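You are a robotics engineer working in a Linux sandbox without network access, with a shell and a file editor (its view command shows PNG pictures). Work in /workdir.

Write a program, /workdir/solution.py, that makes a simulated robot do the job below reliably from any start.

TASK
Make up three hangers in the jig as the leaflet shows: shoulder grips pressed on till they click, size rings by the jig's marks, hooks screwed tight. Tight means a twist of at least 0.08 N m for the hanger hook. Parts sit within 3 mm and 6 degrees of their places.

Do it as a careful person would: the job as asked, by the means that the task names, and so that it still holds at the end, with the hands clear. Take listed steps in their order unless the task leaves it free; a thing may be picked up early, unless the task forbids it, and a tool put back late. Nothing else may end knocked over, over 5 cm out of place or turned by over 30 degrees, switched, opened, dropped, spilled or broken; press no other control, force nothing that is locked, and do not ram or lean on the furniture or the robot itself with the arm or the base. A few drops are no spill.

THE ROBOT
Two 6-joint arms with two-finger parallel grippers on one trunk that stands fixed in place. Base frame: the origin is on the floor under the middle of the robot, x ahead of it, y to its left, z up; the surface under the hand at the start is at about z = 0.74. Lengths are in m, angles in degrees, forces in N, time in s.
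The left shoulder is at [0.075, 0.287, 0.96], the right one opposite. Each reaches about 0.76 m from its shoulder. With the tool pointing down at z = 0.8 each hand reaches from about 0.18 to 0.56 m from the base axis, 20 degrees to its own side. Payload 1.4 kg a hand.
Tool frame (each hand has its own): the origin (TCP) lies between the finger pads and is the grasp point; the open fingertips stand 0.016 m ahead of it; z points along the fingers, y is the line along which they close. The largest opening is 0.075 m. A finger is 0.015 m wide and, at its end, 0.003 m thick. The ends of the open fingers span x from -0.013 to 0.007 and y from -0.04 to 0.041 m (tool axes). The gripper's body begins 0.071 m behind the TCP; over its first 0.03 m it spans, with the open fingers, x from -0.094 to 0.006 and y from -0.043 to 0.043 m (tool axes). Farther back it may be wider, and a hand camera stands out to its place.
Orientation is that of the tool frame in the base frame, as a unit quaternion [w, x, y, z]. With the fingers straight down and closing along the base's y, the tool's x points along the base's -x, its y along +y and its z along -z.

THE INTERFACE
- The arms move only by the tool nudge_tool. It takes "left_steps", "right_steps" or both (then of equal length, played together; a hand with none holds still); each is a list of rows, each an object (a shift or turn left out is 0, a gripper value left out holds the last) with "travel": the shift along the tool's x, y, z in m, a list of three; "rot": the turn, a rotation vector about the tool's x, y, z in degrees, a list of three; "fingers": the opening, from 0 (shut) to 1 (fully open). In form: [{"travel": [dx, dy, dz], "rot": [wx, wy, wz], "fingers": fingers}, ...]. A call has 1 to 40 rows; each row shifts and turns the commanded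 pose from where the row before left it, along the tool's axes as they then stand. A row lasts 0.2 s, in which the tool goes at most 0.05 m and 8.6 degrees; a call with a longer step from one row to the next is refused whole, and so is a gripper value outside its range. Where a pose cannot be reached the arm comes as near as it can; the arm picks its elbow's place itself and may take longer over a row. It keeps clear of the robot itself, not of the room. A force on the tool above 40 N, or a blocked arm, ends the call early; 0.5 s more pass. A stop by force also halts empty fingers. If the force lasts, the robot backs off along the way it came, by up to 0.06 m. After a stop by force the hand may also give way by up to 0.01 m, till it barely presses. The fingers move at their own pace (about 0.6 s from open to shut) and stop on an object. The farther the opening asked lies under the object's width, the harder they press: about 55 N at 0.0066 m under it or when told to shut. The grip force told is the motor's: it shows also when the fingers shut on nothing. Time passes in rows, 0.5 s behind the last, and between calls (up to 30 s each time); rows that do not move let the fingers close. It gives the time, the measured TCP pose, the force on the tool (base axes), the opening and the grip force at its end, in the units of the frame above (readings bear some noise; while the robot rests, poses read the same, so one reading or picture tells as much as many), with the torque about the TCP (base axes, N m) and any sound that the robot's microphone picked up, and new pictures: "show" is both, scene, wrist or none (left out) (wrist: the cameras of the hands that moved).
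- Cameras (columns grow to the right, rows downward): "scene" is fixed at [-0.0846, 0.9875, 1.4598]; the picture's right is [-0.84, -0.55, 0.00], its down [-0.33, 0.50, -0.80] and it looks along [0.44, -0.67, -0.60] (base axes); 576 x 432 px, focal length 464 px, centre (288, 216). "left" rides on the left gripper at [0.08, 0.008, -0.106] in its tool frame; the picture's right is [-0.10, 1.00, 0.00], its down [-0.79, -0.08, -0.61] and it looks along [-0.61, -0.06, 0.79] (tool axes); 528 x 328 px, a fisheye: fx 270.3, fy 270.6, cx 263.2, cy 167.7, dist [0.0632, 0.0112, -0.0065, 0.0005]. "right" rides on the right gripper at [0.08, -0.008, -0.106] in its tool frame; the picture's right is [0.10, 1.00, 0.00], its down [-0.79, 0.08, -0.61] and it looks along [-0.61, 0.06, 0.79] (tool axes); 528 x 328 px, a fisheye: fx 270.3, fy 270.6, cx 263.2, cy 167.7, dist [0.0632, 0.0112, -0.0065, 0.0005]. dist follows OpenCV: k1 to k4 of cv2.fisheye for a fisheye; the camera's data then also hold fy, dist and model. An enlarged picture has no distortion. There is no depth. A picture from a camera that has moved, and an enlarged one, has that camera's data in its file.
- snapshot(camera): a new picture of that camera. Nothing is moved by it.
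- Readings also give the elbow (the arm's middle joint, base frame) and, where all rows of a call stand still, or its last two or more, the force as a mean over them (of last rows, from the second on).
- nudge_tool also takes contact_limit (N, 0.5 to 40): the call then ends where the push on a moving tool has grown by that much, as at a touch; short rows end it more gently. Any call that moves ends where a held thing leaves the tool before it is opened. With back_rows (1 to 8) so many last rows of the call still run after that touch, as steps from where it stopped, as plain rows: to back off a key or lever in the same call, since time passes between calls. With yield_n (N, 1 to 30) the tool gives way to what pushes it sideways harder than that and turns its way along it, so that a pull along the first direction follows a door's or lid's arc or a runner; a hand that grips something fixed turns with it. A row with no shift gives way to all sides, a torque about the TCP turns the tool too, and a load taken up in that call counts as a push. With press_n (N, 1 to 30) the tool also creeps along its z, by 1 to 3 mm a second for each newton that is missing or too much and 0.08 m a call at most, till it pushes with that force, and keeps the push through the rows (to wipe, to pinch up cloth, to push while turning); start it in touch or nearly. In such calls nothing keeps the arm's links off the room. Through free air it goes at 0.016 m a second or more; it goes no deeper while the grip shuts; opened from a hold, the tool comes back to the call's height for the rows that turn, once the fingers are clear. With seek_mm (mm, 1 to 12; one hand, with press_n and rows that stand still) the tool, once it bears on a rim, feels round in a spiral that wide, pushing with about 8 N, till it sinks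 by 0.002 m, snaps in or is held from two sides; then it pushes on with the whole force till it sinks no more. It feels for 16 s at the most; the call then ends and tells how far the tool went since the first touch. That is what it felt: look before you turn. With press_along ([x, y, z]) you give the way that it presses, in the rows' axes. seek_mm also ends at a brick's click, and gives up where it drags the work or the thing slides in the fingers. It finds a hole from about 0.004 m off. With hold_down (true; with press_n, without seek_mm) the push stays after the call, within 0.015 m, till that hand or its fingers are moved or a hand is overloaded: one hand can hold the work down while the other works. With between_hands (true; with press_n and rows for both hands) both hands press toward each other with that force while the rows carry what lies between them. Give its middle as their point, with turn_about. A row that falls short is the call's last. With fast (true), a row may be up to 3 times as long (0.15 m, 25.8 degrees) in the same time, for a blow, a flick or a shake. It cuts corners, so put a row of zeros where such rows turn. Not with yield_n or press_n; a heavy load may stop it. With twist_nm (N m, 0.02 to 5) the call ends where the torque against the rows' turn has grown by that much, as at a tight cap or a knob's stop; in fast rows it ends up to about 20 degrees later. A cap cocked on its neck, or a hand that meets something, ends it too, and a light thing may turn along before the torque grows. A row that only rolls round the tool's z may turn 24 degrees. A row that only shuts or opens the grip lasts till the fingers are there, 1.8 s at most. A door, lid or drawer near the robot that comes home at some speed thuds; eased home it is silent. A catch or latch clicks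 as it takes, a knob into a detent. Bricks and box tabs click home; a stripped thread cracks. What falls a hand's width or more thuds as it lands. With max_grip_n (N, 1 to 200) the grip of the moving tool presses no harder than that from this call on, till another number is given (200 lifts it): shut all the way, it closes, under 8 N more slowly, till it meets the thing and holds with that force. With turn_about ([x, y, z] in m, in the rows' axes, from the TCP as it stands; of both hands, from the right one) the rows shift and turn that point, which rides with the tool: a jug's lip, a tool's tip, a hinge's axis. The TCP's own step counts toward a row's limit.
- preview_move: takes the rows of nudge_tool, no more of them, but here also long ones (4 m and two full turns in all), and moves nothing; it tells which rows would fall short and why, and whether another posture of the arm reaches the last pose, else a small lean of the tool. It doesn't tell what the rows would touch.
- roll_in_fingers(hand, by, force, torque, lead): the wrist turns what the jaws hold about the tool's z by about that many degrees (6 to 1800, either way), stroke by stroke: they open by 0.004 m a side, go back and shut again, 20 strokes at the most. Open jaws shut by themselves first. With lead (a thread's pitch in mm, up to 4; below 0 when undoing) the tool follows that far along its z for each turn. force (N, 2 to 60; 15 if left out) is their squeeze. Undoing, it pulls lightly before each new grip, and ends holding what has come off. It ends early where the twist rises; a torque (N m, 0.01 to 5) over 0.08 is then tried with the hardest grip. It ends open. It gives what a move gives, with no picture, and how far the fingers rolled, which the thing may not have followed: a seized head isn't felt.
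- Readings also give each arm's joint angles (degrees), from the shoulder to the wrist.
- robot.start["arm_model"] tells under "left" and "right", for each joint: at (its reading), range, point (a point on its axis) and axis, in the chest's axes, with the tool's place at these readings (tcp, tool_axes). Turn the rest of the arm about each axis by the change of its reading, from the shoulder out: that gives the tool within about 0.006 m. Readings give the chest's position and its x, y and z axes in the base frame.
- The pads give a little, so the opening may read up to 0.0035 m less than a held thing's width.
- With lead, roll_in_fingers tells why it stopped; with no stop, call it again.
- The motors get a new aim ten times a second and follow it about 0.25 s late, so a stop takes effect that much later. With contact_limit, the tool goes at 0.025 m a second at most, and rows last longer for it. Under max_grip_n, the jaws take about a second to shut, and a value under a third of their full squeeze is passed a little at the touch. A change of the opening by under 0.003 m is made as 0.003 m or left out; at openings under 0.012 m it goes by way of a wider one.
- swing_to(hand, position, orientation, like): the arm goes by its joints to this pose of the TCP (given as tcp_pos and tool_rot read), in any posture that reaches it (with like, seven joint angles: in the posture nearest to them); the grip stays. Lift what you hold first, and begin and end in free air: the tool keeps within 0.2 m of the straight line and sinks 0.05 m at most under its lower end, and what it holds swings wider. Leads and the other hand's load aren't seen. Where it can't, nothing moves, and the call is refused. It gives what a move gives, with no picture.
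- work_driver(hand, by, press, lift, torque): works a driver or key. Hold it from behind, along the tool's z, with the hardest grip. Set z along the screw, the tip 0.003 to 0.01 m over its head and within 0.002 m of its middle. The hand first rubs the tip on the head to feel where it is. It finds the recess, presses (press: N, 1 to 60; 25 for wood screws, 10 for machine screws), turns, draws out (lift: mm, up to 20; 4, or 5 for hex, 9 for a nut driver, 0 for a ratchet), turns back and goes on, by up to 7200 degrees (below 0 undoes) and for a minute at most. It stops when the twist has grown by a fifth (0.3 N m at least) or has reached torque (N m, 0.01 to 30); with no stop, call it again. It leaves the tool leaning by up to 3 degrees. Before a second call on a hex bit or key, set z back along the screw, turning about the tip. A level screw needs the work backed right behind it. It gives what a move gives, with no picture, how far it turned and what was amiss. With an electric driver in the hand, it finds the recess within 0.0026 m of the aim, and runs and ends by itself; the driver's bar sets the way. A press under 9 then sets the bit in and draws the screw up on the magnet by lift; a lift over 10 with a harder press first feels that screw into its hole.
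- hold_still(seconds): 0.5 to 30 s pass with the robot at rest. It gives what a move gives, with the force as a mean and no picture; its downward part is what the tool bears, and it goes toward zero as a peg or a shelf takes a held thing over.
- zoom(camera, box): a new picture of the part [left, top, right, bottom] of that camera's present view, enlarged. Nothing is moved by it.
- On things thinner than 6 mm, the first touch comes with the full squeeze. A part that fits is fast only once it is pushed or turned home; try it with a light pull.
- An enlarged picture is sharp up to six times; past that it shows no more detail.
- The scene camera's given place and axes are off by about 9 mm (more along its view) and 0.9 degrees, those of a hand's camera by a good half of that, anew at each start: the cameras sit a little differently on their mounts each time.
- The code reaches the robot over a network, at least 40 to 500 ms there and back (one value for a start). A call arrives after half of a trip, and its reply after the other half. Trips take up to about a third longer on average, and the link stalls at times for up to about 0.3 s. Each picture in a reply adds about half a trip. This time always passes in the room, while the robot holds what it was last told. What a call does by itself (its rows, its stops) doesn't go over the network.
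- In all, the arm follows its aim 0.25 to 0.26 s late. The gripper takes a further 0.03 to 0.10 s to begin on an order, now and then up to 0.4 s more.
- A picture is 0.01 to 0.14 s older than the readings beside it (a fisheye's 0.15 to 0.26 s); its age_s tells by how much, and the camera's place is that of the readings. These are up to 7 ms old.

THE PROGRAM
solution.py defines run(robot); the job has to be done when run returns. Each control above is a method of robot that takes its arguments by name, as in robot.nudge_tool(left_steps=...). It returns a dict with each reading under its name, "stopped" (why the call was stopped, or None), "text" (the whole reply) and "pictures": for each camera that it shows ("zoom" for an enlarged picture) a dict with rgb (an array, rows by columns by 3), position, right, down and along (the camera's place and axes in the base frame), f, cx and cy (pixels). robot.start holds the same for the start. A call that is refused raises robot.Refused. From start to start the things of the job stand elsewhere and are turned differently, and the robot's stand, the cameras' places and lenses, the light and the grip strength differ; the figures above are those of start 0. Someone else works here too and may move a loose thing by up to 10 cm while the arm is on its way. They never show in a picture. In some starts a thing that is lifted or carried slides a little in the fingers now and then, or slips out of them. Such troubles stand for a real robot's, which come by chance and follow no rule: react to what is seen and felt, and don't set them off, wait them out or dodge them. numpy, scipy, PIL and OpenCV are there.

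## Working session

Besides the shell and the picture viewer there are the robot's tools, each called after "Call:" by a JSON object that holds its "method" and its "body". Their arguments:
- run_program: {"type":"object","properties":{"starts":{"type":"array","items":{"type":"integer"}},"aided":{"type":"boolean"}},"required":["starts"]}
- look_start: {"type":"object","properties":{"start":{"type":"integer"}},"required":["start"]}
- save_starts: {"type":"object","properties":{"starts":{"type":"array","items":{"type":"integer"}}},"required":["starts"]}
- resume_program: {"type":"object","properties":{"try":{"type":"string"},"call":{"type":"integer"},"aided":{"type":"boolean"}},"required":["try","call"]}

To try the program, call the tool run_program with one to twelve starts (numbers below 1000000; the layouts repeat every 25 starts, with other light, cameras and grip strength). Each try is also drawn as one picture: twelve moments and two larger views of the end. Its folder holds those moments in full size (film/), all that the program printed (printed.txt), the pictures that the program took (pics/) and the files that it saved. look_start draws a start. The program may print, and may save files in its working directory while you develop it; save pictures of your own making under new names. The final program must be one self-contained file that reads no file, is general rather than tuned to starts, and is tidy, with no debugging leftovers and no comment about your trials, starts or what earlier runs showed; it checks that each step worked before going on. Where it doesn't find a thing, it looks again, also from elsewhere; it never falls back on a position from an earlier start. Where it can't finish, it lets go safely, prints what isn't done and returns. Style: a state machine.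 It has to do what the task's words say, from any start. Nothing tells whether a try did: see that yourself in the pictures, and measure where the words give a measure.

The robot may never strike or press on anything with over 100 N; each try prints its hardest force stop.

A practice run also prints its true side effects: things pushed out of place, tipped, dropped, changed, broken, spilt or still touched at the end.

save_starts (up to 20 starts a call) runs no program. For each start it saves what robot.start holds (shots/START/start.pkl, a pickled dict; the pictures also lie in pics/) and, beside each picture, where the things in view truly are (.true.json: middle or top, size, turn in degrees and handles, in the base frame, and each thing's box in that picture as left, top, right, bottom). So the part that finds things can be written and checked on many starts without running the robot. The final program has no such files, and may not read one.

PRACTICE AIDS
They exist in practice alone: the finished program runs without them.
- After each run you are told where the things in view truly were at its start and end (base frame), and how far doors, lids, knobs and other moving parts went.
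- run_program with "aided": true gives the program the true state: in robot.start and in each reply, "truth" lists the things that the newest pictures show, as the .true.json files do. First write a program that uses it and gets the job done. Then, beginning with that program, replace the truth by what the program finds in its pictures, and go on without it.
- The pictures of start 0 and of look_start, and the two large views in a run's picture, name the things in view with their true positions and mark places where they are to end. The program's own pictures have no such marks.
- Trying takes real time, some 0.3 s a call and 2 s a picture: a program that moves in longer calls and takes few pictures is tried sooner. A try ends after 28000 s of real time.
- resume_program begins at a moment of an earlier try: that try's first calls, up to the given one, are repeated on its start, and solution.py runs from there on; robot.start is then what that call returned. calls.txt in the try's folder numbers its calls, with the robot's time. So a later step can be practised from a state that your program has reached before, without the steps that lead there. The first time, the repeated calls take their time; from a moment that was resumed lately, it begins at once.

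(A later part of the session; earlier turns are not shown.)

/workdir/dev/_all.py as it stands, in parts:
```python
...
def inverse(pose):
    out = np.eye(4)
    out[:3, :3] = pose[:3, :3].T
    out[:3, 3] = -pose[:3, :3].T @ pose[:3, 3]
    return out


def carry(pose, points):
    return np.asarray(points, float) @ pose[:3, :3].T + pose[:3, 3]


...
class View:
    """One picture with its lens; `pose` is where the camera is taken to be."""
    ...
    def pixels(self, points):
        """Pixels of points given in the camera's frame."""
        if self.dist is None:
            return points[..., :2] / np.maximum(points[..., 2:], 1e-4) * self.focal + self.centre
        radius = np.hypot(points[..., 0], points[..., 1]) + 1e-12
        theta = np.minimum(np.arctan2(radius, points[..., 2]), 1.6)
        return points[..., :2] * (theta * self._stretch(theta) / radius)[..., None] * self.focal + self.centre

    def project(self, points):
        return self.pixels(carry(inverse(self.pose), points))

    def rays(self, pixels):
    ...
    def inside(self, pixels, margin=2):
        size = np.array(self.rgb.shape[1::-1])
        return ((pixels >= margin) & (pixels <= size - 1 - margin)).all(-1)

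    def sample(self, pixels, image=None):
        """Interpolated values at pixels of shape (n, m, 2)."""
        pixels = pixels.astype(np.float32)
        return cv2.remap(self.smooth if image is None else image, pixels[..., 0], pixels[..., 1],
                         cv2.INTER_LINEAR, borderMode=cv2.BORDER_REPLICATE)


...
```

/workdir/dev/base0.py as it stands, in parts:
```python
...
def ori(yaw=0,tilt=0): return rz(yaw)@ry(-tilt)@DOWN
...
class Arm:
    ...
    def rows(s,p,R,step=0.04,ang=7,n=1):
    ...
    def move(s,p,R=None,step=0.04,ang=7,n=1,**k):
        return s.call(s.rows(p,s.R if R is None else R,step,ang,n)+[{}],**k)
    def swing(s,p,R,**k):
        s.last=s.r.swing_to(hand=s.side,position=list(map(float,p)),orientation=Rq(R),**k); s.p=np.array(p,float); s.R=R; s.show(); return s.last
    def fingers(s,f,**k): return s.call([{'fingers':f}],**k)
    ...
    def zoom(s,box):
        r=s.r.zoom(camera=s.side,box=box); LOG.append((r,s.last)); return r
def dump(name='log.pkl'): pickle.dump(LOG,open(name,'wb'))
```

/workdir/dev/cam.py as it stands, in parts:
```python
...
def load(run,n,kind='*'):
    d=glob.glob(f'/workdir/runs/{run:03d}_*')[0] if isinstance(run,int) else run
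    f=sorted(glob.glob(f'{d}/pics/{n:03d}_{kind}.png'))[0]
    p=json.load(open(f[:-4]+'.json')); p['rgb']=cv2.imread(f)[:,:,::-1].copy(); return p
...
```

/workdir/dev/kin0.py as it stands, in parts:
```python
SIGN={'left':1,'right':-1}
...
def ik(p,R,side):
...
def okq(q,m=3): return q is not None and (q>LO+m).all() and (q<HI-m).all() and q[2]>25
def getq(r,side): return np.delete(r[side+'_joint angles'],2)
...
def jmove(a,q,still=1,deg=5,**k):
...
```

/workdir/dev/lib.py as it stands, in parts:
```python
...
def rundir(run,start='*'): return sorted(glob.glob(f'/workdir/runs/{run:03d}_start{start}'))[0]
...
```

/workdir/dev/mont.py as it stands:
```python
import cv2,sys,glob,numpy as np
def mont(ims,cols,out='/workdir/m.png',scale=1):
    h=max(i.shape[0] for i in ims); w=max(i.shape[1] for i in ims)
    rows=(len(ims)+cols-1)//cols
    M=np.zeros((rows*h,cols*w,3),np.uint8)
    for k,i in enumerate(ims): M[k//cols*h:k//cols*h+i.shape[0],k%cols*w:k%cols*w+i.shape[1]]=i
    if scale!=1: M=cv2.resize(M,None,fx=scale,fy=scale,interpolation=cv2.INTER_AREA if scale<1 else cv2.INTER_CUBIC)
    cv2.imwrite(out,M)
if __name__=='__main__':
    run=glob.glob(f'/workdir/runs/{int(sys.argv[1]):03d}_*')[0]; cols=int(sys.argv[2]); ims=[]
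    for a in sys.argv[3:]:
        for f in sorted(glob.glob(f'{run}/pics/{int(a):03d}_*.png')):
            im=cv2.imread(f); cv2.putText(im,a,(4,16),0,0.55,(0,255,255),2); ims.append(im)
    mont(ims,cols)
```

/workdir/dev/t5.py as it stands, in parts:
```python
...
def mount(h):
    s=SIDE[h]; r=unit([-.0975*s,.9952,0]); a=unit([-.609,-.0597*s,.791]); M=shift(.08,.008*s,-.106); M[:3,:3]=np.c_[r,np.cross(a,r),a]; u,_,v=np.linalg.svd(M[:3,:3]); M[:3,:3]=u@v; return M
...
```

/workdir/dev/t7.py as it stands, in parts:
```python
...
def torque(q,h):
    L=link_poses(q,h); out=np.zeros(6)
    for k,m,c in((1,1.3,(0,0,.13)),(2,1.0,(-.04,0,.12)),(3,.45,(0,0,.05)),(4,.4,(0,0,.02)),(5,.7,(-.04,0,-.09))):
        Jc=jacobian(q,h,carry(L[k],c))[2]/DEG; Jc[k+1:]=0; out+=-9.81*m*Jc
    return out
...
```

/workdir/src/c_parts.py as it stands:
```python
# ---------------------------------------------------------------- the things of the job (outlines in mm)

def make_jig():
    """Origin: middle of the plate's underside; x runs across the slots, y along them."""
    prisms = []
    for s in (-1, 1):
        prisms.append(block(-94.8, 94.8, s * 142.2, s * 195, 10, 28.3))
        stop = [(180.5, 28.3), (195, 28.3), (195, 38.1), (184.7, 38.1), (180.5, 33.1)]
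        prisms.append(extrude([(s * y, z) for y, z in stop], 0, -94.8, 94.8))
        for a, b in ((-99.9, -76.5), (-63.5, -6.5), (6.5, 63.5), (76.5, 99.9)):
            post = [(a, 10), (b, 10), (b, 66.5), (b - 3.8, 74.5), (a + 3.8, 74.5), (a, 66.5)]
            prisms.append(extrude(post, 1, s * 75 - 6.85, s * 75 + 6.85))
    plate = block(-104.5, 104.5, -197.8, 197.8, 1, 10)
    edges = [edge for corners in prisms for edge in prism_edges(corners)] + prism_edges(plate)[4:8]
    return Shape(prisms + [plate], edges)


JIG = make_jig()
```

```bash
cd /workdir/dev
cat > t10.py <<'E'
from t7 import *
for st in(0,1):
  out=pickle.load(open(f'cal{st}.pkl','rb'))
  for h in('left','right'):
    O=[o for o in out if o['hand']==h]; e=np.array([o['cmd']-o['qr'] for o in O]); d=np.array([o['cmd']-o['qa'] for o in O]); tau=np.array([torque(o['qr'],h) for o in O])
    s=''
    for j in range(6):
        k=abs(d[:,j])>2; A=np.c_[np.sign(d[:,j]),np.ones(len(O)),tau[:,j]-tau[:,j].mean()][k]; c=np.linalg.solve(A.T@A+np.diag([0,0,.05]),A.T@e[k,j]); s+=f' | {c} {np.std(e[k,j]-A@c):.2f}'
    print(st,h,s)
E
python3 t10.py
cd ..; cat dev/base0.py dev/kin0.py > solution.py; cat >> solution.py <<'E'
def run(robot):
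    np.set_printoptions(precision=2,suppress=True,linewidth=200)
    A={h:Arm(robot,h) for h in('left','right')}; data=[]
    for h in A: A[h].swing([0.3,SIGN[h]*0.4,1.0],ori(0,5))
    def go(h,p,R):
        q=ik(p,R,h); assert okq(q,1),(h,p,q); jmove(A[h],q,still=0,deg=6); return robot.hold_still(seconds=1.5)
    def shot(name,h,r,boxes):
        data.append(dict(name=name,hand=h,r={k:v for k,v in r.items() if k!='text'},pics=[robot.snapshot(camera=h)['pictures'][h]]+[robot.zoom(camera=h,box=b)['pictures']['zoom'] for b in boxes]))
    def view(name,h,aim,R,d,sizes,off=-14):
        o=np.radians(37.6+off); cam=np.array(aim)-R@np.array([-np.sin(o),0,np.cos(o)])*d; p=cam-R@[.08,0,-.106]
        r=go(h,p,R); v=168+off*4.7
        shot(name,h,r,[[264-s,max(0,v-s),264+s,v+s] for s in sizes])
    view('jig','left',[.44,.22,.76],ori(0,0),.35,[150],0)
    view('bar','left',[.41,.49,.75],ori(-90,-20),.33,[200,60])
    view('barend','left',[.27,.47,.75],ori(0,-15),.19,[70])
    view('stud','left',[.43,.53,.75],ori(0,-10),.19,[70])
    go('left',[.33,.3,.9],ori(0,0))
    view('grip','left',[.312,.183,.75],ori(-32,-5),.19,[60])
    go('left',[.33,.3,.9],ori(0,0))
    view('gripend','left',[.263,.311,.75],ori(-79,25),.21,[60])
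    go('left',[.3,.4,1.0],ori(0,0))
    view('ring','right',[.319,-.21,.75],ori(0,-5),.19,[60])
    view('ringside','right',[.319,-.21,.75],ori(80,25),.21,[60])
    go('right',[.3,-.3,.95],ori(0,0))
    view('hook','right',[.43,-.218,.80],ori(0,35),.22,[90,50])
    go('right',[.3,-.3,.95],ori(0,0))
    for f in(1,.5,0):
        A['right'].fingers(f); r=robot.hold_still(seconds=1); shot('own','right',r,[[150,100,380,328],[150,100,250,200],[210,100,310,200],[280,100,380,200]])
    A['right'].fingers(1)
    go('right',[.33,-.15,1.0],ori(90,40))
    for yaw,f in((0,1),(-90,1),(-90,0),(60,0)):
        A['left'].fingers(f); r=go('left',[.33,.08,.97],ori(yaw,0)); shot('other','right',r,[[130,0,400,270]])
    L=A['left']; go('left',[.33,.3,.9],ori(0,0)); go('left',[.45,.22,.79],ori(0,0))
    for z in np.arange(.78,.66,-.008):
        r=L.move([.45,.22,z],step=.002); print('   ',ik(L.p,L.R,'left')-getq(r,'left'))
        if r['stopped']: print(r['text'][:400]); break
    print(robot.preview_move(left_steps=[{'travel':[0,0,-.1]},{'travel':[-.5,0,0]}])['text'])
    L.move(L.p+[0,0,.15])
    pickle.dump(data,open('close.pkl','wb'))
E
```

```text
0 left  | [ 0.22 -0.13  0.  ] 0.19 | [ 1.07 -0.09 -0.09] 0.26 | [ 0.83 -0.08 -0.26] 0.35 | [ 0.56 -0.04 -0.16] 0.28 | [ 0.67 -0.02 -0.46] 0.13 | [ 0.52 -0.11 -0.01] 0.21
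0 right  | [ 0.21 -0.18  0.  ] 0.18 | [ 1.38 -0.12 -0.07] 0.46 | [ 0.77 -0.17 -0.7 ] 0.80 | [ 0.59 -0.01  0.  ] 0.43 | [ 0.58 -0.13 -0.46] 0.13 | [ 0.66 -0.09 -0.1 ] 0.17
1 left  | [ 0.12 -0.03  0.  ] 0.17 | [ 1.45 -0.   -0.06] 0.31 | [ 0.71 -0.28 -0.24] 0.49 | [ 0.69  0.21 -0.29] 0.49 | [ 0.6   0.01 -0.71] 0.13 | [ 0.67 -0.02 -0.08] 0.14
1 right  | [ 0.15 -0.04  0.  ] 0.21 | [ 1.41 -0.1  -0.07] 0.39 | [ 0.75 -0.13 -1.11] 0.65 | [ 0.59 -0.06 -0.13] 0.47 | [ 0.65 -0.06 -0.43] 0.14 | [ 0.59 -0.04 -0.16] 0.14
```

Call:
{"method": "run_program", "body": {"starts": [0]}}

```text
start 0: the program ran to its end; ended at 179 s after 115 calls; force stops 0; side effects: none; picture: runs/006_start0/film.png
truly, at the start (base frame, m): hanger bar middle [0.416, 0.489, 0.746], turned -177.0 degrees; red size ring middle [0.272, -0.26, 0.747], turned -74.0 degrees; hanger bar middle [0.413, 0.645, 0.746], turned 174.0 degrees; green size ring middle [0.3, -0.168, 0.747], turned 92.0 degrees; hanger bar middle [0.411, -0.052, 0.746], turned 3.0 degrees; yellow size ring middle [0.319, -0.21, 0.747], turned -114.0 degrees; hanger hook middle [0.57, -0.222, 0.794], turned -92.0 degrees; shoulder grip middle [0.246, 0.37, 0.748], turned -170.0 degrees; shoulder grip middle [0.263, 0.311, 0.748], turned 101.0 degrees; hanger hook middle [0.5, -0.22, 0.794], turned -92.0 degrees; shoulder grip middle [0.285, 0.253, 0.748], turned -109.0 degrees; shoulder grip middle [0.246, 0.145, 0.748], turned -146.0 degrees; hanger hook middle [0.43, -0.218, 0.794], turned -92.0 degrees; shoulder grip middle [0.312, 0.183, 0.748], turned 148.0 degrees; shoulder grip middle [0.256, 0.071, 0.748], turned -119.0 degrees; hook holder middle [0.5, -0.22, 0.751], turned -92.0 degrees
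truly, at the end (base frame, m): hanger bar middle [0.416, 0.489, 0.746], turned -177.0 degrees; red size ring middle [0.272, -0.26, 0.747], turned -74.0 degrees; hanger bar middle [0.413, 0.645, 0.746], turned 174.0 degrees; green size ring middle [0.3, -0.168, 0.747], turned 92.0 degrees; hanger bar middle [0.411, -0.052, 0.746], turned 3.0 degrees; yellow size ring middle [0.319, -0.21, 0.747], turned -114.0 degrees; hanger hook middle [0.57, -0.222, 0.794], turned -92.0 degrees; shoulder grip middle [0.246, 0.37, 0.748], turned -170.0 degrees; shoulder grip middle [0.263, 0.311, 0.748], turned 101.0 degrees; hanger hook middle [0.5, -0.22, 0.794], turned -92.0 degrees; shoulder grip middle [0.285, 0.253, 0.748], turned -109.0 degrees; shoulder grip middle [0.246, 0.145, 0.748], turned -146.0 degrees; hanger hook middle [0.43, -0.218, 0.794], turned -92.0 degrees; shoulder grip middle [0.312, 0.183, 0.748], turned 148.0 degrees; shoulder grip middle [0.256, 0.071, 0.748], turned -119.0 degrees; hanger leaflet middle [0.728, 0.227, 0.873], turned -88.0 degrees
0, 45.6, 90.2, 10.2]  
    [ 0.04  4.94  1.38 -5.02 -0.2   0.24]
left t 165.0 pos [0.4566, 0.2199, 0.7638] err [ 6.6 -0.1 47.8] [ 0.  -1.1 -0.2] F [-2.5, 0.9, 20.2] [0.08, -0.08, 0.0] gap 0.0 42.2 q [10.4, 50.3, 0.0, 82.7, 45.8, 90.2, 10.2]  
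    [ 0.04  5.83  1.68 -6.31 -0.2   0.24]
left t 167.0 pos [0.4567, 0.22, 0.7633] err [ 6.7  0.  55.3] [ 0.1 -0.9 -0.1] F [-4.1, 0.1, 24.0] [0.08, -0.08, 0.01] gap 0.0 42.0 q [10.4, 50.7, 0.0, 82.3, 46.2, 90.2, 10.2]  
    [ 0.04  6.55  2.02 -7.77 -0.2   0.24]
left t 169.0 pos [0.4568, 0.2194, 0.7625] err [ 6.8 -0.6 62.5] [ 0.1 -0.7 -0.2] F [-4.1, 0.8, 26.5] [0.06, -0.06, -0.04] gap 0.0 42.5 q [10.4, 51.0, 0.0, 81.9, 46.5, 90.2, 10.3]  
    [ 0.04  7.39  2.31 -9.1  -0.2   0.14]
left t 170.9 pos [0.4569, 0.219, 0.762] err [ 6.9 -1.  70. ] [ 0.2 -0.3 -0.2] F [-4.0, 1.0, 29.1] [0.04, -0.1, 0.0] gap 0.0 42.8 q [10.5, 51.4, 0.0, 81.4, 47.0, 90.2, 10.3]  
    [ -0.06   8.16   2.63 -10.59  -0.2    0.14]
left t 172.9 pos [0.4563, 0.2195, 0.7598] err [ 6.3 -0.5 75.8] [ 0.2  0.3 -0.2] F [-4.2, 1.6, 31.2] [0.07, -0.11, -0.01] gap 0.0 42.3 q [10.5, 52.1, 0.0, 80.6, 47.6, 90.2, 10.3]  
    [ -0.06   8.65   3.2  -12.15  -0.2    0.14]
left t 174.9 pos [0.4556, 0.2196, 0.7571] err [ 5.6 -0.4 81.1] [ 0.3  1.  -0.2] F [-4.7, 1.1, 34.8] [0.08, -0.14, 0.0] gap 0.0 42.2 q [10.5, 52.9, 0.0, 79.9, 48.2, 90.2, 10.3]  
    [ -0.06   9.07   3.61 -13.68  -0.2    0.14]
left t 176.9 pos [0.4571, 0.2199, 0.7665] err [ 7.1 -0.1 98.5] [ 0.3  0.6 -0.2] F [-0.6, 0.8, 4.7] [0.04, 0.03, -0.03] gap 0.0 42.5 q [10.4, 51.8, 0.0, 79.6, 49.3, 90.2, 10.2] stopped in row 6 (left hand): the arm was blocked (hand on something outside); the commanded pose is now the measured one 
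    [  0.04  11.41   3.56 -15.67  -0.2    0.24]
clock: 176.9
left_tcp_pos: [0.4571, 0.2199, 0.7665]
left_tool_rot: [-0.005, 0.002, 1.0, 0.003]
left_force: [-0.6, 0.8, 4.7]
left_ft_torque: [0.04, 0.03, -0.03]
left_finger_gap: 0.0
left_grasp_force: 42.5
left_joint angles: [10.4, 51.8, 0.0, 79.6, 49.3, 90.2, 10.2]
left_elbow: [0.2841, 0.2591, 1.1229]
right_tcp_pos: [0.3285, -0.1525, 0.9957]
right_tool_rot: [0.231, -0.659, 0.673, 0.243]
right_force
left hand would fall short: row 2 (row 2: joint 4 at its end (1 is at the shoulder); short by 0.435 m and 0.0 degrees; no clear posture reaches the last pose from here)
left t 179.0 pos [0.4595, 0.2193, 0.8952] err [ 9.5 -0.7 77.2] [ 0.5  1.9 -0.3] F [-1.0, 0.4, -0.8] [0.03, -0.05, -0.05] gap 0.0 42.5 q [10.4, 45.3, 0.0, 61.2, 75.6, 90.2, 10.1]
```

```bash
cd /workdir/dev; sed -n 6,24p ../runs/006_start0/printed.txt | cut -c1-170; cat > t11.py <<'E'
from lib import *
D=pickle.load(open(rundir(6)+'/close.pkl','rb')); print([(i,d['name'],len(d['pics'])) for i,d in enumerate(D)])
g=lambda i,k:D[i]['pics'][k]['rgb'][:,:,::-1]
mont([g(1,1),g(2,1),g(3,1),g(4,1),g(5,1),g(6,1),g(7,1),g(8,1),g(8,2)],3)
mont([g(9,1),g(11,1),g(12,1),g(13,1),g(14,1),g(15,1)],3,'/workdir/m2.png')
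E
python3 t11.py
```

```text
right t 102.0 pos [0.2994, -0.3005, 0.9522] err [-0.6 -0.5  2.2] [-0.5 -0.5 -0.3] F [-1.3, 0.2, -0.3] [-0.04, -0.01, -0.01] gap 0.0745 0.1 q [0.1, 2.4, 0.0, 108.4, 68.7, 
left t 108.4 pos [0.2988, 0.3996, 0.9997] err [-1.2 -0.4 -0.3] [-0.2 -0.6 -0.1] F [-1.8, 0.4, -1.6] [-0.03, -0.05, 0.0] gap 0.075 0.0 q [-19.6, 5.7, 0.0, 94.1, 79.8, 89.6
left t 115.2 pos [0.3222, 0.0817, 0.972] err [-7.8  1.7  2. ] [-0.3  0.7 -0.5] F [-3.0, 2.0, -1.2] [0.0, 0.02, -0.04] gap 0.075 0.1 q [35.2, 23.7, 0.0, 77.8, 78.9, 89.3, 
left t 123.2 pos [0.3295, 0.0807, 0.9695] err [-0.5  0.7 -0.5] [-0.1  0.6  0.8] F [1.5, -1.3, 0.5] [0.0, 0.02, 0.0] gap 0.0 42.2 q [44.0, 23.8, 0.0, 78.1, 78.5, 89.5, -45
left t 128.2 pos [0.3293, 0.0807, 0.9694] err [-0.7  0.7 -0.6] [-0.1  0.7  0.6] F [1.2, 0.1, 0.1] [-0.02, 0.04, 0.02] gap 0.0 42.3 q [44.1, 23.8, 0.0, 78.1, 78.5, 89.5, -
left t 149.3 pos [0.4542, 0.22, 0.7908] err [ 4.2  0.  10.8] [ 0.  -1.1 -0.3] F [-0.3, 0.5, 2.0] [-0.03, 0.02, -0.01] gap 0.0 43.0 q [10.4, 47.0, 0.0, 82.2, 49.7, 90.2, 1
    [ 0.04  1.28  0.52 -0.71 -0.2   0.24]
left t 151.2 pos [0.4561, 0.22, 0.7822] err [ 6.1  0.  10.2] [ 0.  -1.4 -0.2] F [0.0, -0.1, 1.2] [0.0, 0.03, -0.05] gap 0.0 42.2 q [10.4, 48.0, 0.0, 82.4, 48.2, 90.2, 10.
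    [ 0.04  1.15  0.74 -0.49 -0.2   0.24]
left t 153.2 pos [0.4564, 0.2194, 0.7742] err [ 6.4 -0.6 10.2] [ 0.  -1.4 -0.3] F [0.7, 0.1, 0.7] [0.02, 0.06, -0.04] gap 0.0 42.3 q [10.5, 48.9, 0.0, 82.8, 46.9, 90.2, 1
    [-0.06  1.15  0.69 -0.45 -0.2   0.24]
left t 155.2 pos [0.4562, 0.2197, 0.7672] err [ 6.2 -0.3 11.2] [ 0.  -1.3 -0.2] F [-0.1, -0.2, 3.1] [0.0, -0.01, -0.01] gap 0.0 42.5 q [10.4, 49.7, 0.0, 83.1, 45.9, 90.2,
    [ 0.04  1.29  0.69 -0.68 -0.2   0.24]
left t 157.2 pos [0.4564, 0.2193, 0.7666] err [ 6.4 -0.7 18.6] [ 0.  -1.4 -0.2] F [0.2, 0.3, 6.7] [-0.04, 0.02, -0.02] gap 0.0 42.4 q [10.5, 49.8, 0.0, 83.1, 45.8, 90.2, 
    [-0.06  2.16  0.92 -1.78 -0.2   0.24]
left t 159.1 pos [0.4563, 0.2195, 0.7659] err [ 6.3 -0.5 25.9] [ 0.  -1.4 -0.2] F [-1.2, 0.4, 9.3] [0.0, -0.01, -0.06] gap 0.0 42.3 q [10.5, 49.8, 0.0, 83.1, 45.7, 90.2, 
    [-0.06  3.16  1.1  -2.86 -0.2   0.24]
left t 161.1 pos [0.4562, 0.2193, 0.7651] err [ 6.2 -0.7 33.1] [ 0.  -1.4 -0.2] F [-2.0, 0.1, 13.8] [0.0, -0.01, -0.01] gap 0.0 43.1 q [10.5, 49.9, 0.0, 83.1, 45.6, 90.2,
    [-0.06  4.09  1.22 -3.9  -0.2   0.14]
[(0, 'jig', 2), (1, 'bar', 3), (2, 'barend', 2), (3, 'stud', 2), (4, 'grip', 2), (5, 'gripend', 2), (6, 'ring', 2), (7, 'ringside', 2), (8, 'hook', 3), (9, 'own', 5), (10, 'own', 5), (11, 'own', 5), (12, 'other', 2), (13, 'other', 2), (14, 'other', 2), (15, 'other', 2)]
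```

View /workdir/m.png

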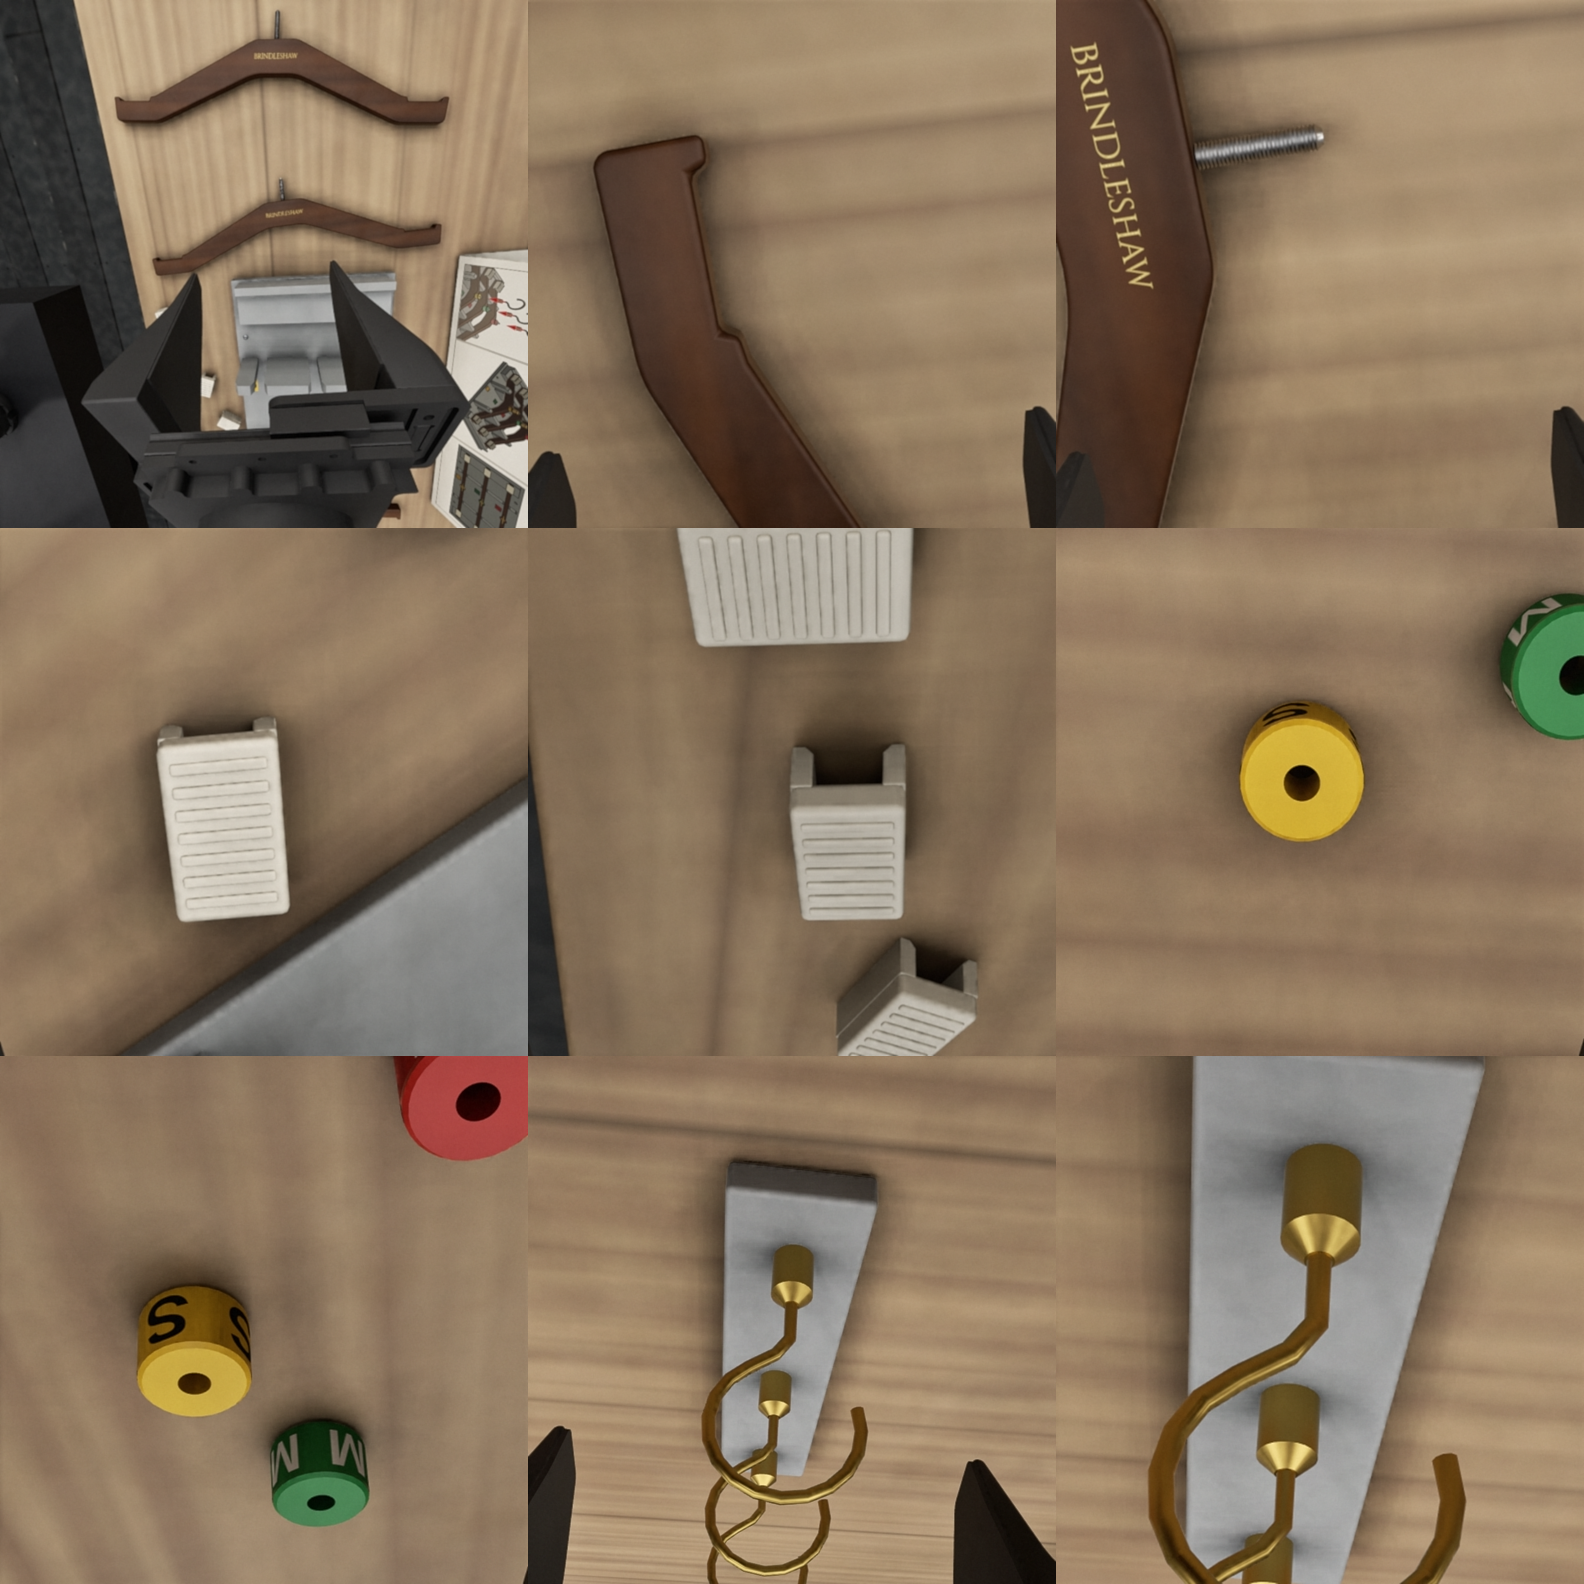

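View /workdir/m2.png

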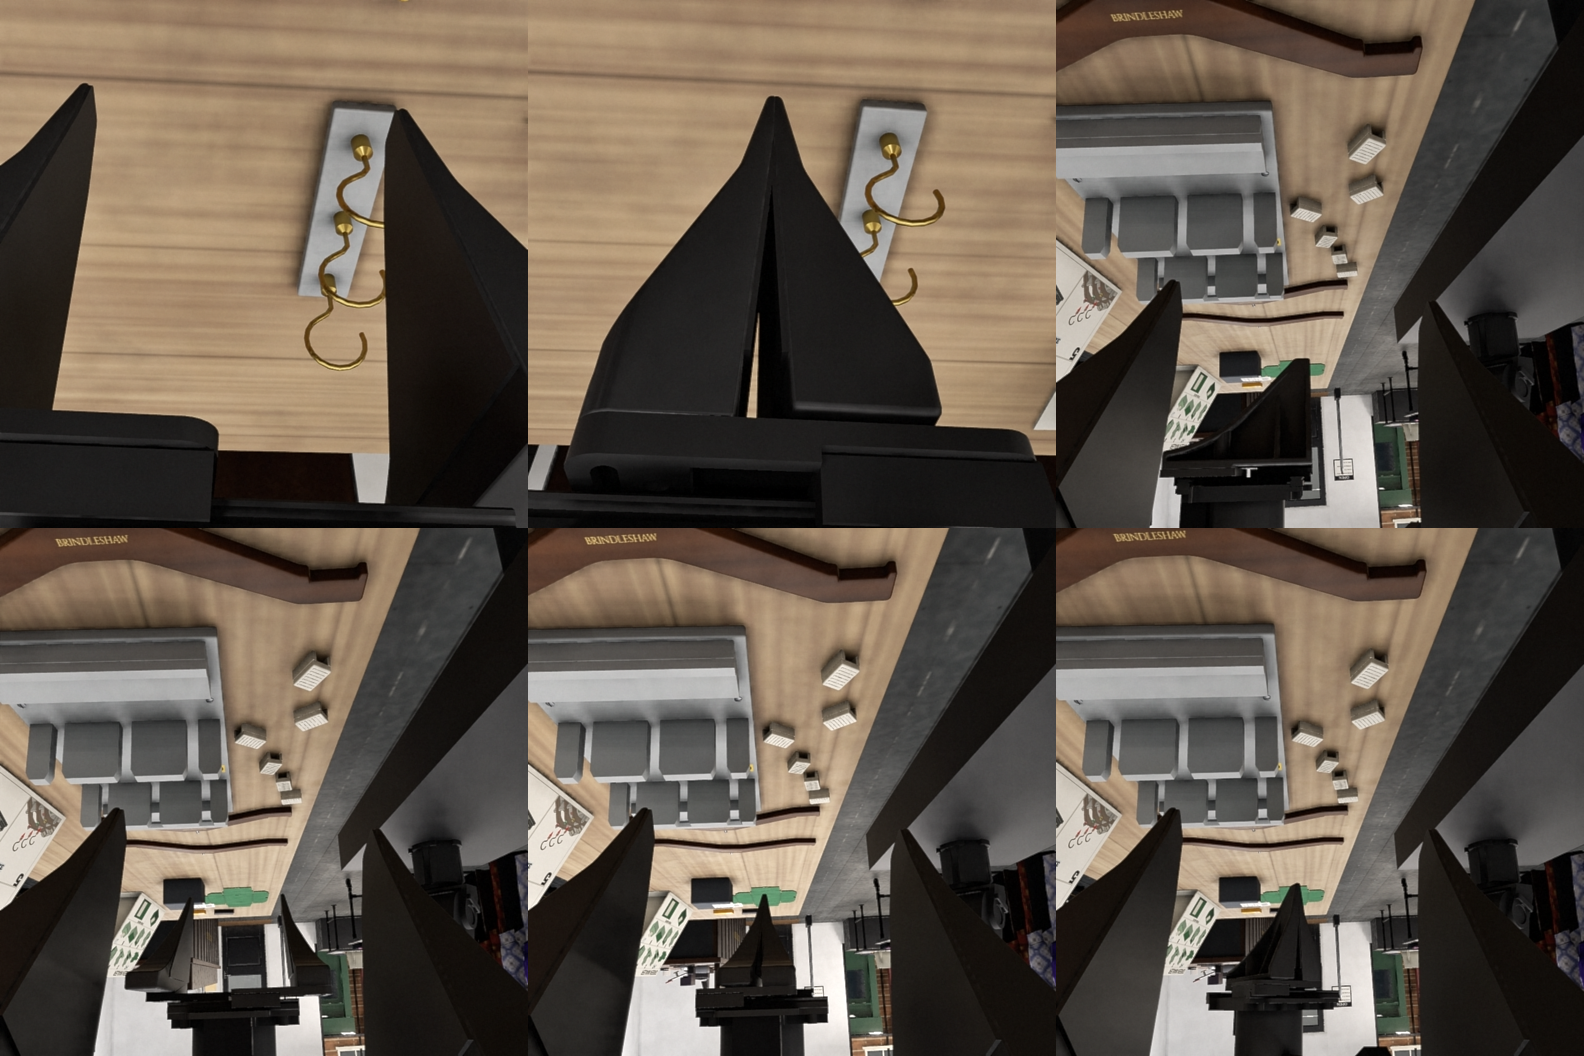

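```bash
cd /workdir/dev
cat > t12.py <<'E'
from t5 import *
from t7 import run
def tips(v,h,gap,zoomed=False):
    out=[]
    g=cv2.GaussianBlur(v.rgb.astype(np.float32),(0,0),.6).mean(2)
    m=(g<48).astype(np.uint8); m=cv2.morphologyEx(m,cv2.MORPH_OPEN,np.ones((2,2))); n,lab=cv2.connectedComponents(m)
    for s in(-1,1):
        u=v.pixels(carry(inverse(mount(h)),[0,s*(gap/2+.008),-.025])).astype(int); k=lab[u[1],u[0]]
        t=v.pixels(carry(inverse(mount(h)),[0,s*(gap/2),.016])).astype(int)
        ys,xs=np.nonzero(lab==k); w=(abs(xs-t[0])<35)&(abs(ys-t[1])<35); ys,xs=ys[w],xs[w]
        if not len(ys) or k==0: return None
        y=ys.min(); out.append((xs[ys<=y+1].mean(),y-.5))
    return np.array(out)
A=[]
for i in range(12):
    d=pickle.load(open(f'../shots/{i}/start.pkl','rb'))
    for h in('left','right'):
        v=View(d['pictures'][h]); v.pose=mount(h); t=tips(v,h,.075)
        if t is None: continue
        r=v.rays(t); l=np.linalg.lstsq(np.c_[-r[0],r[1]],[0,.077,0],rcond=None)[0]; P=v.pose[:3,3]+r*l[:,None]; A.append(np.r_[P.mean(0)/MM,(P[1]-P[0])[[0,2]]/MM])
A=np.array(A); print(A.T.round(1)); print(np.median(A,0),A.std(0))
D=pickle.load(open(rundir(6)+'/close.pkl','rb'))
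g=lambda i,k:cv2.LUT(D[i]['pics'][k]['rgb'][:,:,::-1].copy(),(255*(np.arange(256)/255)**.55).astype(np.uint8))
mont([g(9,2),g(11,3),g(9,4),cv2.resize(g(12,1)[345:521,100:276],None,fx=3,fy=3,interpolation=cv2.INTER_CUBIC),cv2.resize(g(13,1)[355:525,125:345],None,fx=2.4,fy=2.4,interpolation=cv2.INTER_CUBIC),g(9,1)],3)
E
python3 t12.py
```

```text
[[ 20.4  10.8   7.6   5.9  18.9  11.3   1.2  21.9   4.3  14.1  13.   11.5  24.8   3.3  12.9   3.5   4.7  23.3  10.4   7.4  21.   13.6]
 [ -2.2  -4.1  -0.2  -5.4  -0.3  -1.7   0.4  -0.6  -1.2   6.2   3.   -7.6  -4.8   2.6   1.5   4.6  -1.7   5.7  -7.7  -7.5  -3.   -7.4]
 [  1.5   4.1   2.4  15.2  13.1  13.3  22.5  -2.4   8.5  10.9  12.7   6.1  -6.6   8.6  13.1  15.8  16.5  -1.3   7.4  14.3   1.   -1.7]
 [-14.4   0.3   0.3  -0.1   7.3   0.1   0.1  -9.6   0.4  -0.3   0.2  -2.3 -11.   -0.4   0.2  -0.1   0.1   6.    0.4  -0.6 -10.2  -0.3]
 [ -8.4   0.2   0.2  -0.1   3.8   0.1   0.1  -5.5   0.3  -0.1   0.1  -1.4  -6.4  -0.3   0.1  -0.    0.    3.4   0.2  -0.3  -5.8  -0.2]]
[11.43 -1.45  8.54 -0.   -0.  ] [6.94 4.18 7.35 5.09 2.9 ]
```

View /workdir/m.png

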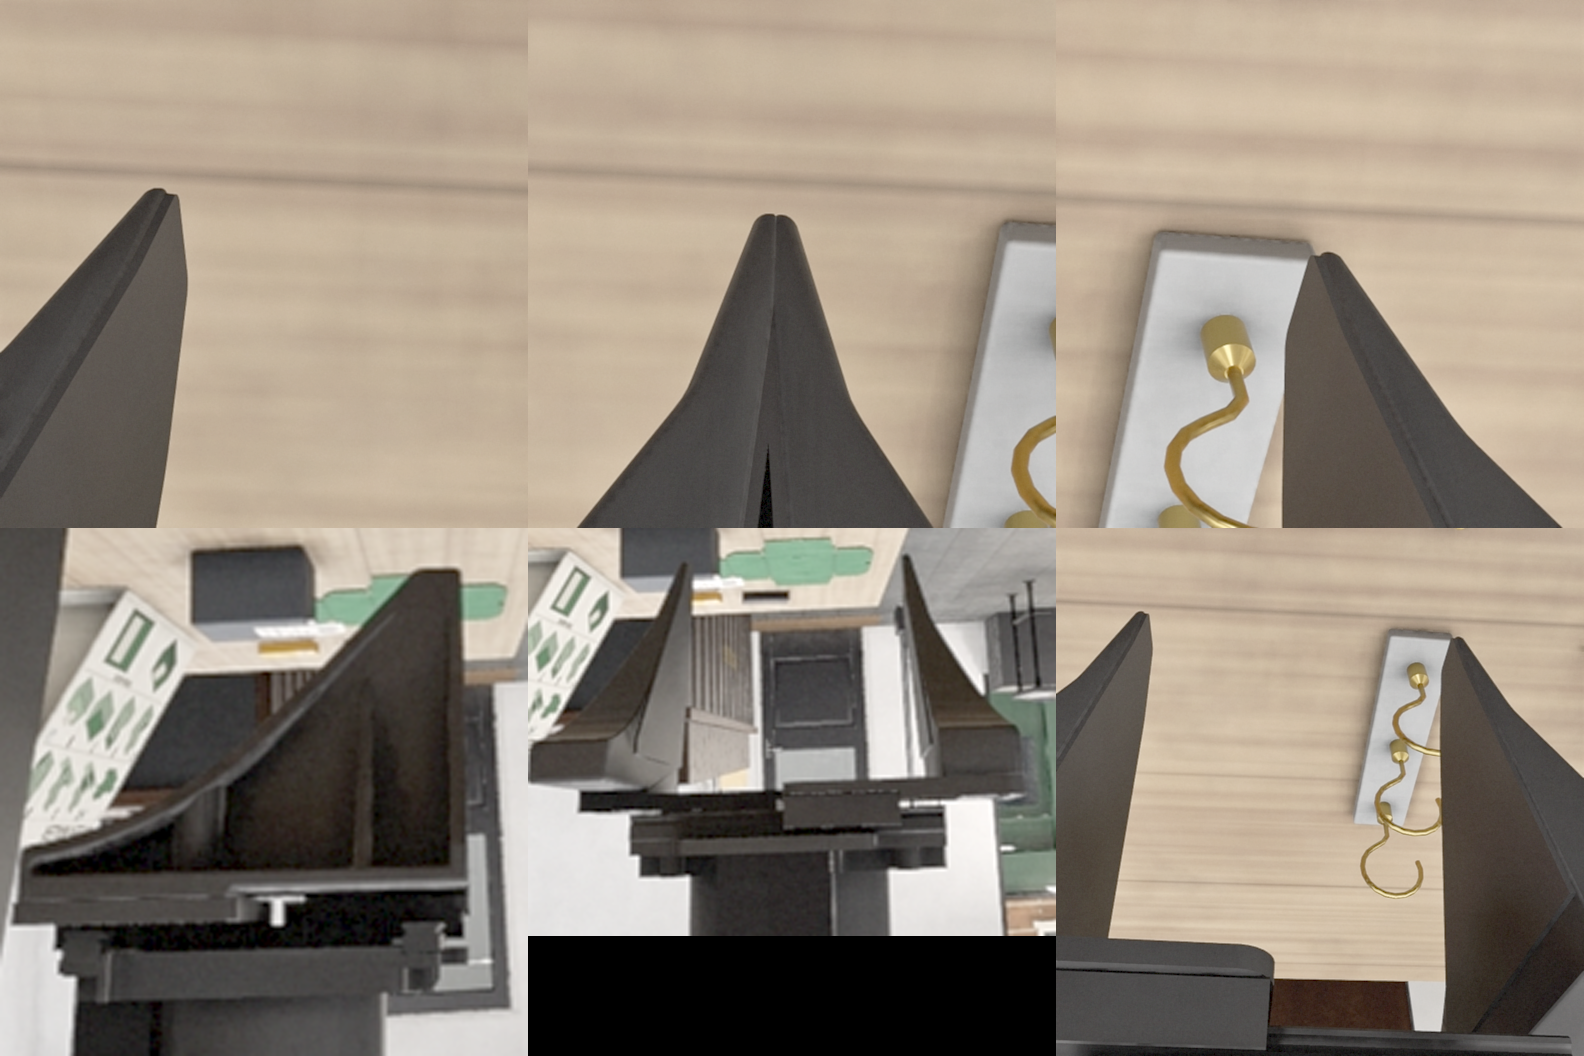

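```bash
cd /workdir/dev; cat > t13.py <<'E'
from t5 import *
D=pickle.load(open(rundir(6)+'/close.pkl','rb')); h='right'
M=mount(h); M[:3,3]=0
phis=np.arange(28,62,.25); res={}
for i in(9,10,11):
    gap=D[i]['r']['right_finger_gap']; v=View(D[i]['pics'][1]); v.pose=M
    ta=np.arange(-.6,.7,.0005); ph=phis[:,None]*DEG
    d=np.stack([-np.sin(ph)+0*ta,ta+0*ph,np.cos(ph)+0*ta],-1); px=v.project(d); im=v.sample(px); g=im.max(2)
    ins=v.inside(px); rows=[]
    for k in range(len(phis)):
        m=(g[k]<100)&ins[k]; e=np.flatnonzero(np.diff(m.astype(int))); runs=[(ta[a]+.00025,ta[b]+.00025) for a,b in zip(e[::2],e[1::2]) if b-a>8]
        rows.append(runs)
    res[i]=(gap,rows)
for k,p in enumerate(phis):
    a,b,c=(res[i][1][k] for i in(9,10,11))
    if len(a)>=2 and len(b)>=2 and c and (k%4==0 or p<34):
        g=np.array([res[i][0] for i in(9,10,11)])/MM
        wo=np.array([r[-1][1]-r[0][0] for r in(a,b,c)]); co=[(r[-1][1]+r[0][0])/2 for r in(a,b,c)]; wi=np.array([r[-1][0]-r[0][1] for r in(a,b)])
        rho=(g[1]-g[2])/(wo[1]-wo[2]); rho2=(g[0]-g[2])/(wo[0]-wo[2]); ri=(g[0]-g[1])/(wi[0]-wi[1]); rj=g[0]/wi[0]; s,c_=np.sin(p*DEG),np.cos(p*DEG)
        print(p,'outer',np.array([-rho2*s,(wo[2]*rho2-g[2])/2,rho2*c_]),round(rho-rho2,1),'yc',np.array(co)*rho2,'inner',np.array([-rj*s,rj*c_]),round(ri-rj,1))
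print(g)
E
python3 t13.py
```

```text
32.0 outer [-127.59   36.3   204.18] 7.6 yc [ 7.28 21.91 40.21] inner [-88.81 142.13] 78.2
32.25 outer [-91.27  15.61 144.65] 70.2 yc [ 5.09  5.17 17.96] inner [-71.02 112.56] 1.0
32.5 outer [-90.45  15.4  141.99] 69.1 yc [ 5.05  4.92 17.47] inner [-71.39 112.05] -0.0
32.75 outer [-89.86  15.28 139.71] 64.9 yc [ 4.98  4.9  17.07] inner [-72.   111.94] -0.0
33.0 outer [-89.38  15.18 137.64] 62.1 yc [ 4.96  4.88 16.7 ] inner [-72.75 112.02] 0.0
33.25 outer [-88.62  14.99 135.18] 57.4 yc [ 4.93  4.89 16.33] inner [-73.43 112.  ] -0.1
33.5 outer [-88.08  14.88 133.07] 54.5 yc [ 4.95  4.83 15.96] inner [-74.05 111.88] -0.1
33.75 outer [-87.54  14.77 131.01] 51.2 yc [ 4.88  4.81 15.6 ] inner [-74.81 111.96] -0.1
34.0 outer [-86.92  14.65 128.87] 48.9 yc [ 4.86  4.74 15.23] inner [-75.5  111.93] -0.2
35.0 outer [-99.58  23.22 142.21] 59.5 yc [ 5.56  8.51 23.  ] inner [-78.43 112.01] 51.6
36.0 outer [-93.7   20.48 128.96] 64.8 yc [ 5.26  5.98 19.41] inner [-80.96 111.43] 0.1
37.0 outer [-81.03  13.4  107.54] 25.4 yc [ 4.54  4.44 11.75] inner [-82.59 109.6 ] -0.5
38.0 outer [-93.38  21.92 119.52] 65.5 yc [ 5.23  5.65 19.22] inner [-84.26 107.85] -0.1
39.0 outer [-90.42  20.8  111.66] 58.4 yc [ 5.1   4.96 17.46] inner [-85.97 106.17] -0.3
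40.0 outer [-82.98  17.23  98.89] 29.9 yc [ 4.74  4.61 13.13] inner [-87.65 104.46] -0.6
41.0 outer [-101.04   30.95  116.23] 49.7 yc [ 5.81  9.47 24.22] inner [-89.14 102.54] 262.0
42.0 outer [-103.05   32.49  114.45] 44.9 yc [ 7.43  8.89 23.91] inner [-90.75 100.79] 312.9
43.0 outer [-103.44   32.87  110.92] 41.7 yc [ 9.06  7.62 22.6 ] inner [-92.25  98.92] 297.5
44.0 outer [-98.39  29.53 101.89] 29.9 yc [10.06  5.52 18.24] inner [-93.62  96.95] -5.2
45.0 outer [-75.49  13.96  75.49] -13.9 yc [8.78 4.22 4.16] inner [-95.04  95.04] 0.1
46.0 outer [-84.23  20.02  81.34] -11.8 yc [10.95  4.71  7.87] inner [-96.17  92.87] 1.1
47.0 outer [-81.99  17.46  76.46] -22.4 yc [10.65  4.57  4.48] inner [-97.6   91.01] 1.8
48.0 outer [-87.7   20.21  78.97] -28.6 yc [11.36  4.96  5.19] inner [-98.82  88.98] 2.1
49.0 outer [-92.34  22.11  80.27] -35.5 yc [11.93  5.17  5.08] inner [-100.09   87.01] 2.7
50.0 outer [-113.99   34.75   95.65] -44.1 yc [14.62  6.44 12.24] inner [-102.23   85.78] 4.1
51.0 outer [-120.18   37.27   97.32] -53.8 yc [15.35  7.   12.02] inner [-103.16   83.54] 3.8
52.0 outer [-123.38   37.89   96.4 ] -58.8 yc [15.7   8.61 10.53] inner [-104.7   81.8] 4.4
53.0 outer [-120.28   34.71   90.63] -61.0 yc [15.25  9.68  6.59] inner [-105.18   79.26] 3.8
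54.0 outer [-129.1    38.62   93.8 ] -67.7 yc [16.32 11.81  7.14] inner [-106.45   77.34] 4.2
55.0 outer [-139.15   43.15   97.44] -75.2 yc [17.5  14.1   7.77] inner [-107.69   75.4 ] 4.3
56.0 outer [-150.19   48.01  101.3 ] -84.2 yc [18.8  16.8   8.56] inner [-108.89   73.45] 4.9
57.0 outer [-162.53   53.39  105.55] -94.6 yc [20.3  19.91  9.54] inner [-110.06   71.47] 5.3
58.0 outer [-175.46   58.97  109.64] -102.1 yc [21.83 21.83 10.71] inner [-111.29   69.54] 2.8
59.0 outer [-186.34   63.21  111.96] -107.2 yc [23.04 23.04 11.52] inner [-112.59   67.65] 5.9
60.0 outer [-195.64   66.42  112.95] -111.4 yc [24.12 24.12 12.14] inner [-113.85   65.73] 6.9
61.0 outer [-205.31   69.72  113.81] -115.8 yc [25.23 25.23 12.73] inner [-115.08   63.79] 7.0
[75. 38.  0.]
```

```bash
cd /workdir/dev; cat >> t13.py <<'E'
print()
for k,p in enumerate(phis):
    a,b,c=(res[i][1][k] for i in(9,10,11))
    if c and len(b)>=2 and p>32 and (k%6==0 or p<33.2):
        c=[r for r in c if r[0]<.12][:2]; b=b[:2]
        wo=np.array([r[-1][1]-r[0][0] for r in(b,c)]); rho=38/(wo[0]-wo[1]); s,c_=np.sin(p*DEG),np.cos(p*DEG); r2=70.8/s
        print(p,np.array([75.5-rho*s,wo[1]*rho/2,rho*c_-96]),np.array([wo[1]*r2/2,r2*c_-96]),len(c))
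E
python3 t13.py | sed -n '/^$/,$p'
```

```text
32.25 [10.19  1.81  7.5 ] [ 1.96 16.21] 1
32.5 [9.53 2.06 7.55] [ 2.21 15.13] 1
32.75 [9.61 2.22 6.43] [ 2.39 14.07] 1
33.0 [9.38 2.43 5.82] [ 2.6  13.02] 1
34.0 [9.51 3.1  1.84] [3.32 8.97] 1
35.5 [ 15.62   3.66 -12.05] [4.33 3.26] 1
37.0 [ 9.6   4.9  -8.54] [ 5.26 -2.05] 1
38.5 [ 10.42   5.62 -14.19] [ 6.11 -6.99] 1
40.0 [  9.93   6.81 -17.85] [  7.35 -11.62] 1
41.5 [  9.93   8.49 -21.88] [  9.16 -15.98] 1
43.0 [  9.72  10.18 -25.46] [ 10.95 -20.08] 1
44.5 [  9.    12.03 -28.33] [ 12.8  -23.95] 1
46.0 [-69.13  28.8   43.67] [ 14.1  -27.63] 1
47.5 [-88.82  36.05  54.57] [ 15.53 -31.12] 1
49.0 [-112.56   45.04   67.48] [ 16.96 -34.45] 1
50.5 [-144.96   57.     85.74] [ 18.31 -37.64] 1
52.0 [  6.9   18.98 -42.4 ] [ 19.59 -40.68] 1
53.5 [  2.51  21.45 -41.99] [ 20.81 -43.61] 1
55.0 [ -2.03  24.04 -41.71] [ 21.95 -46.43] 1
56.5 [ -6.27  26.5  -41.87] [ 22.95 -49.14] 2
58.0 [-13.4   29.88 -40.45] [ 23.79 -51.76] 2
59.5 [-21.23  32.84 -39.02] [ 24.03 -54.3 ] 2
61.0 [-28.52  35.32 -38.34] [ 24.04 -56.75] 2
```

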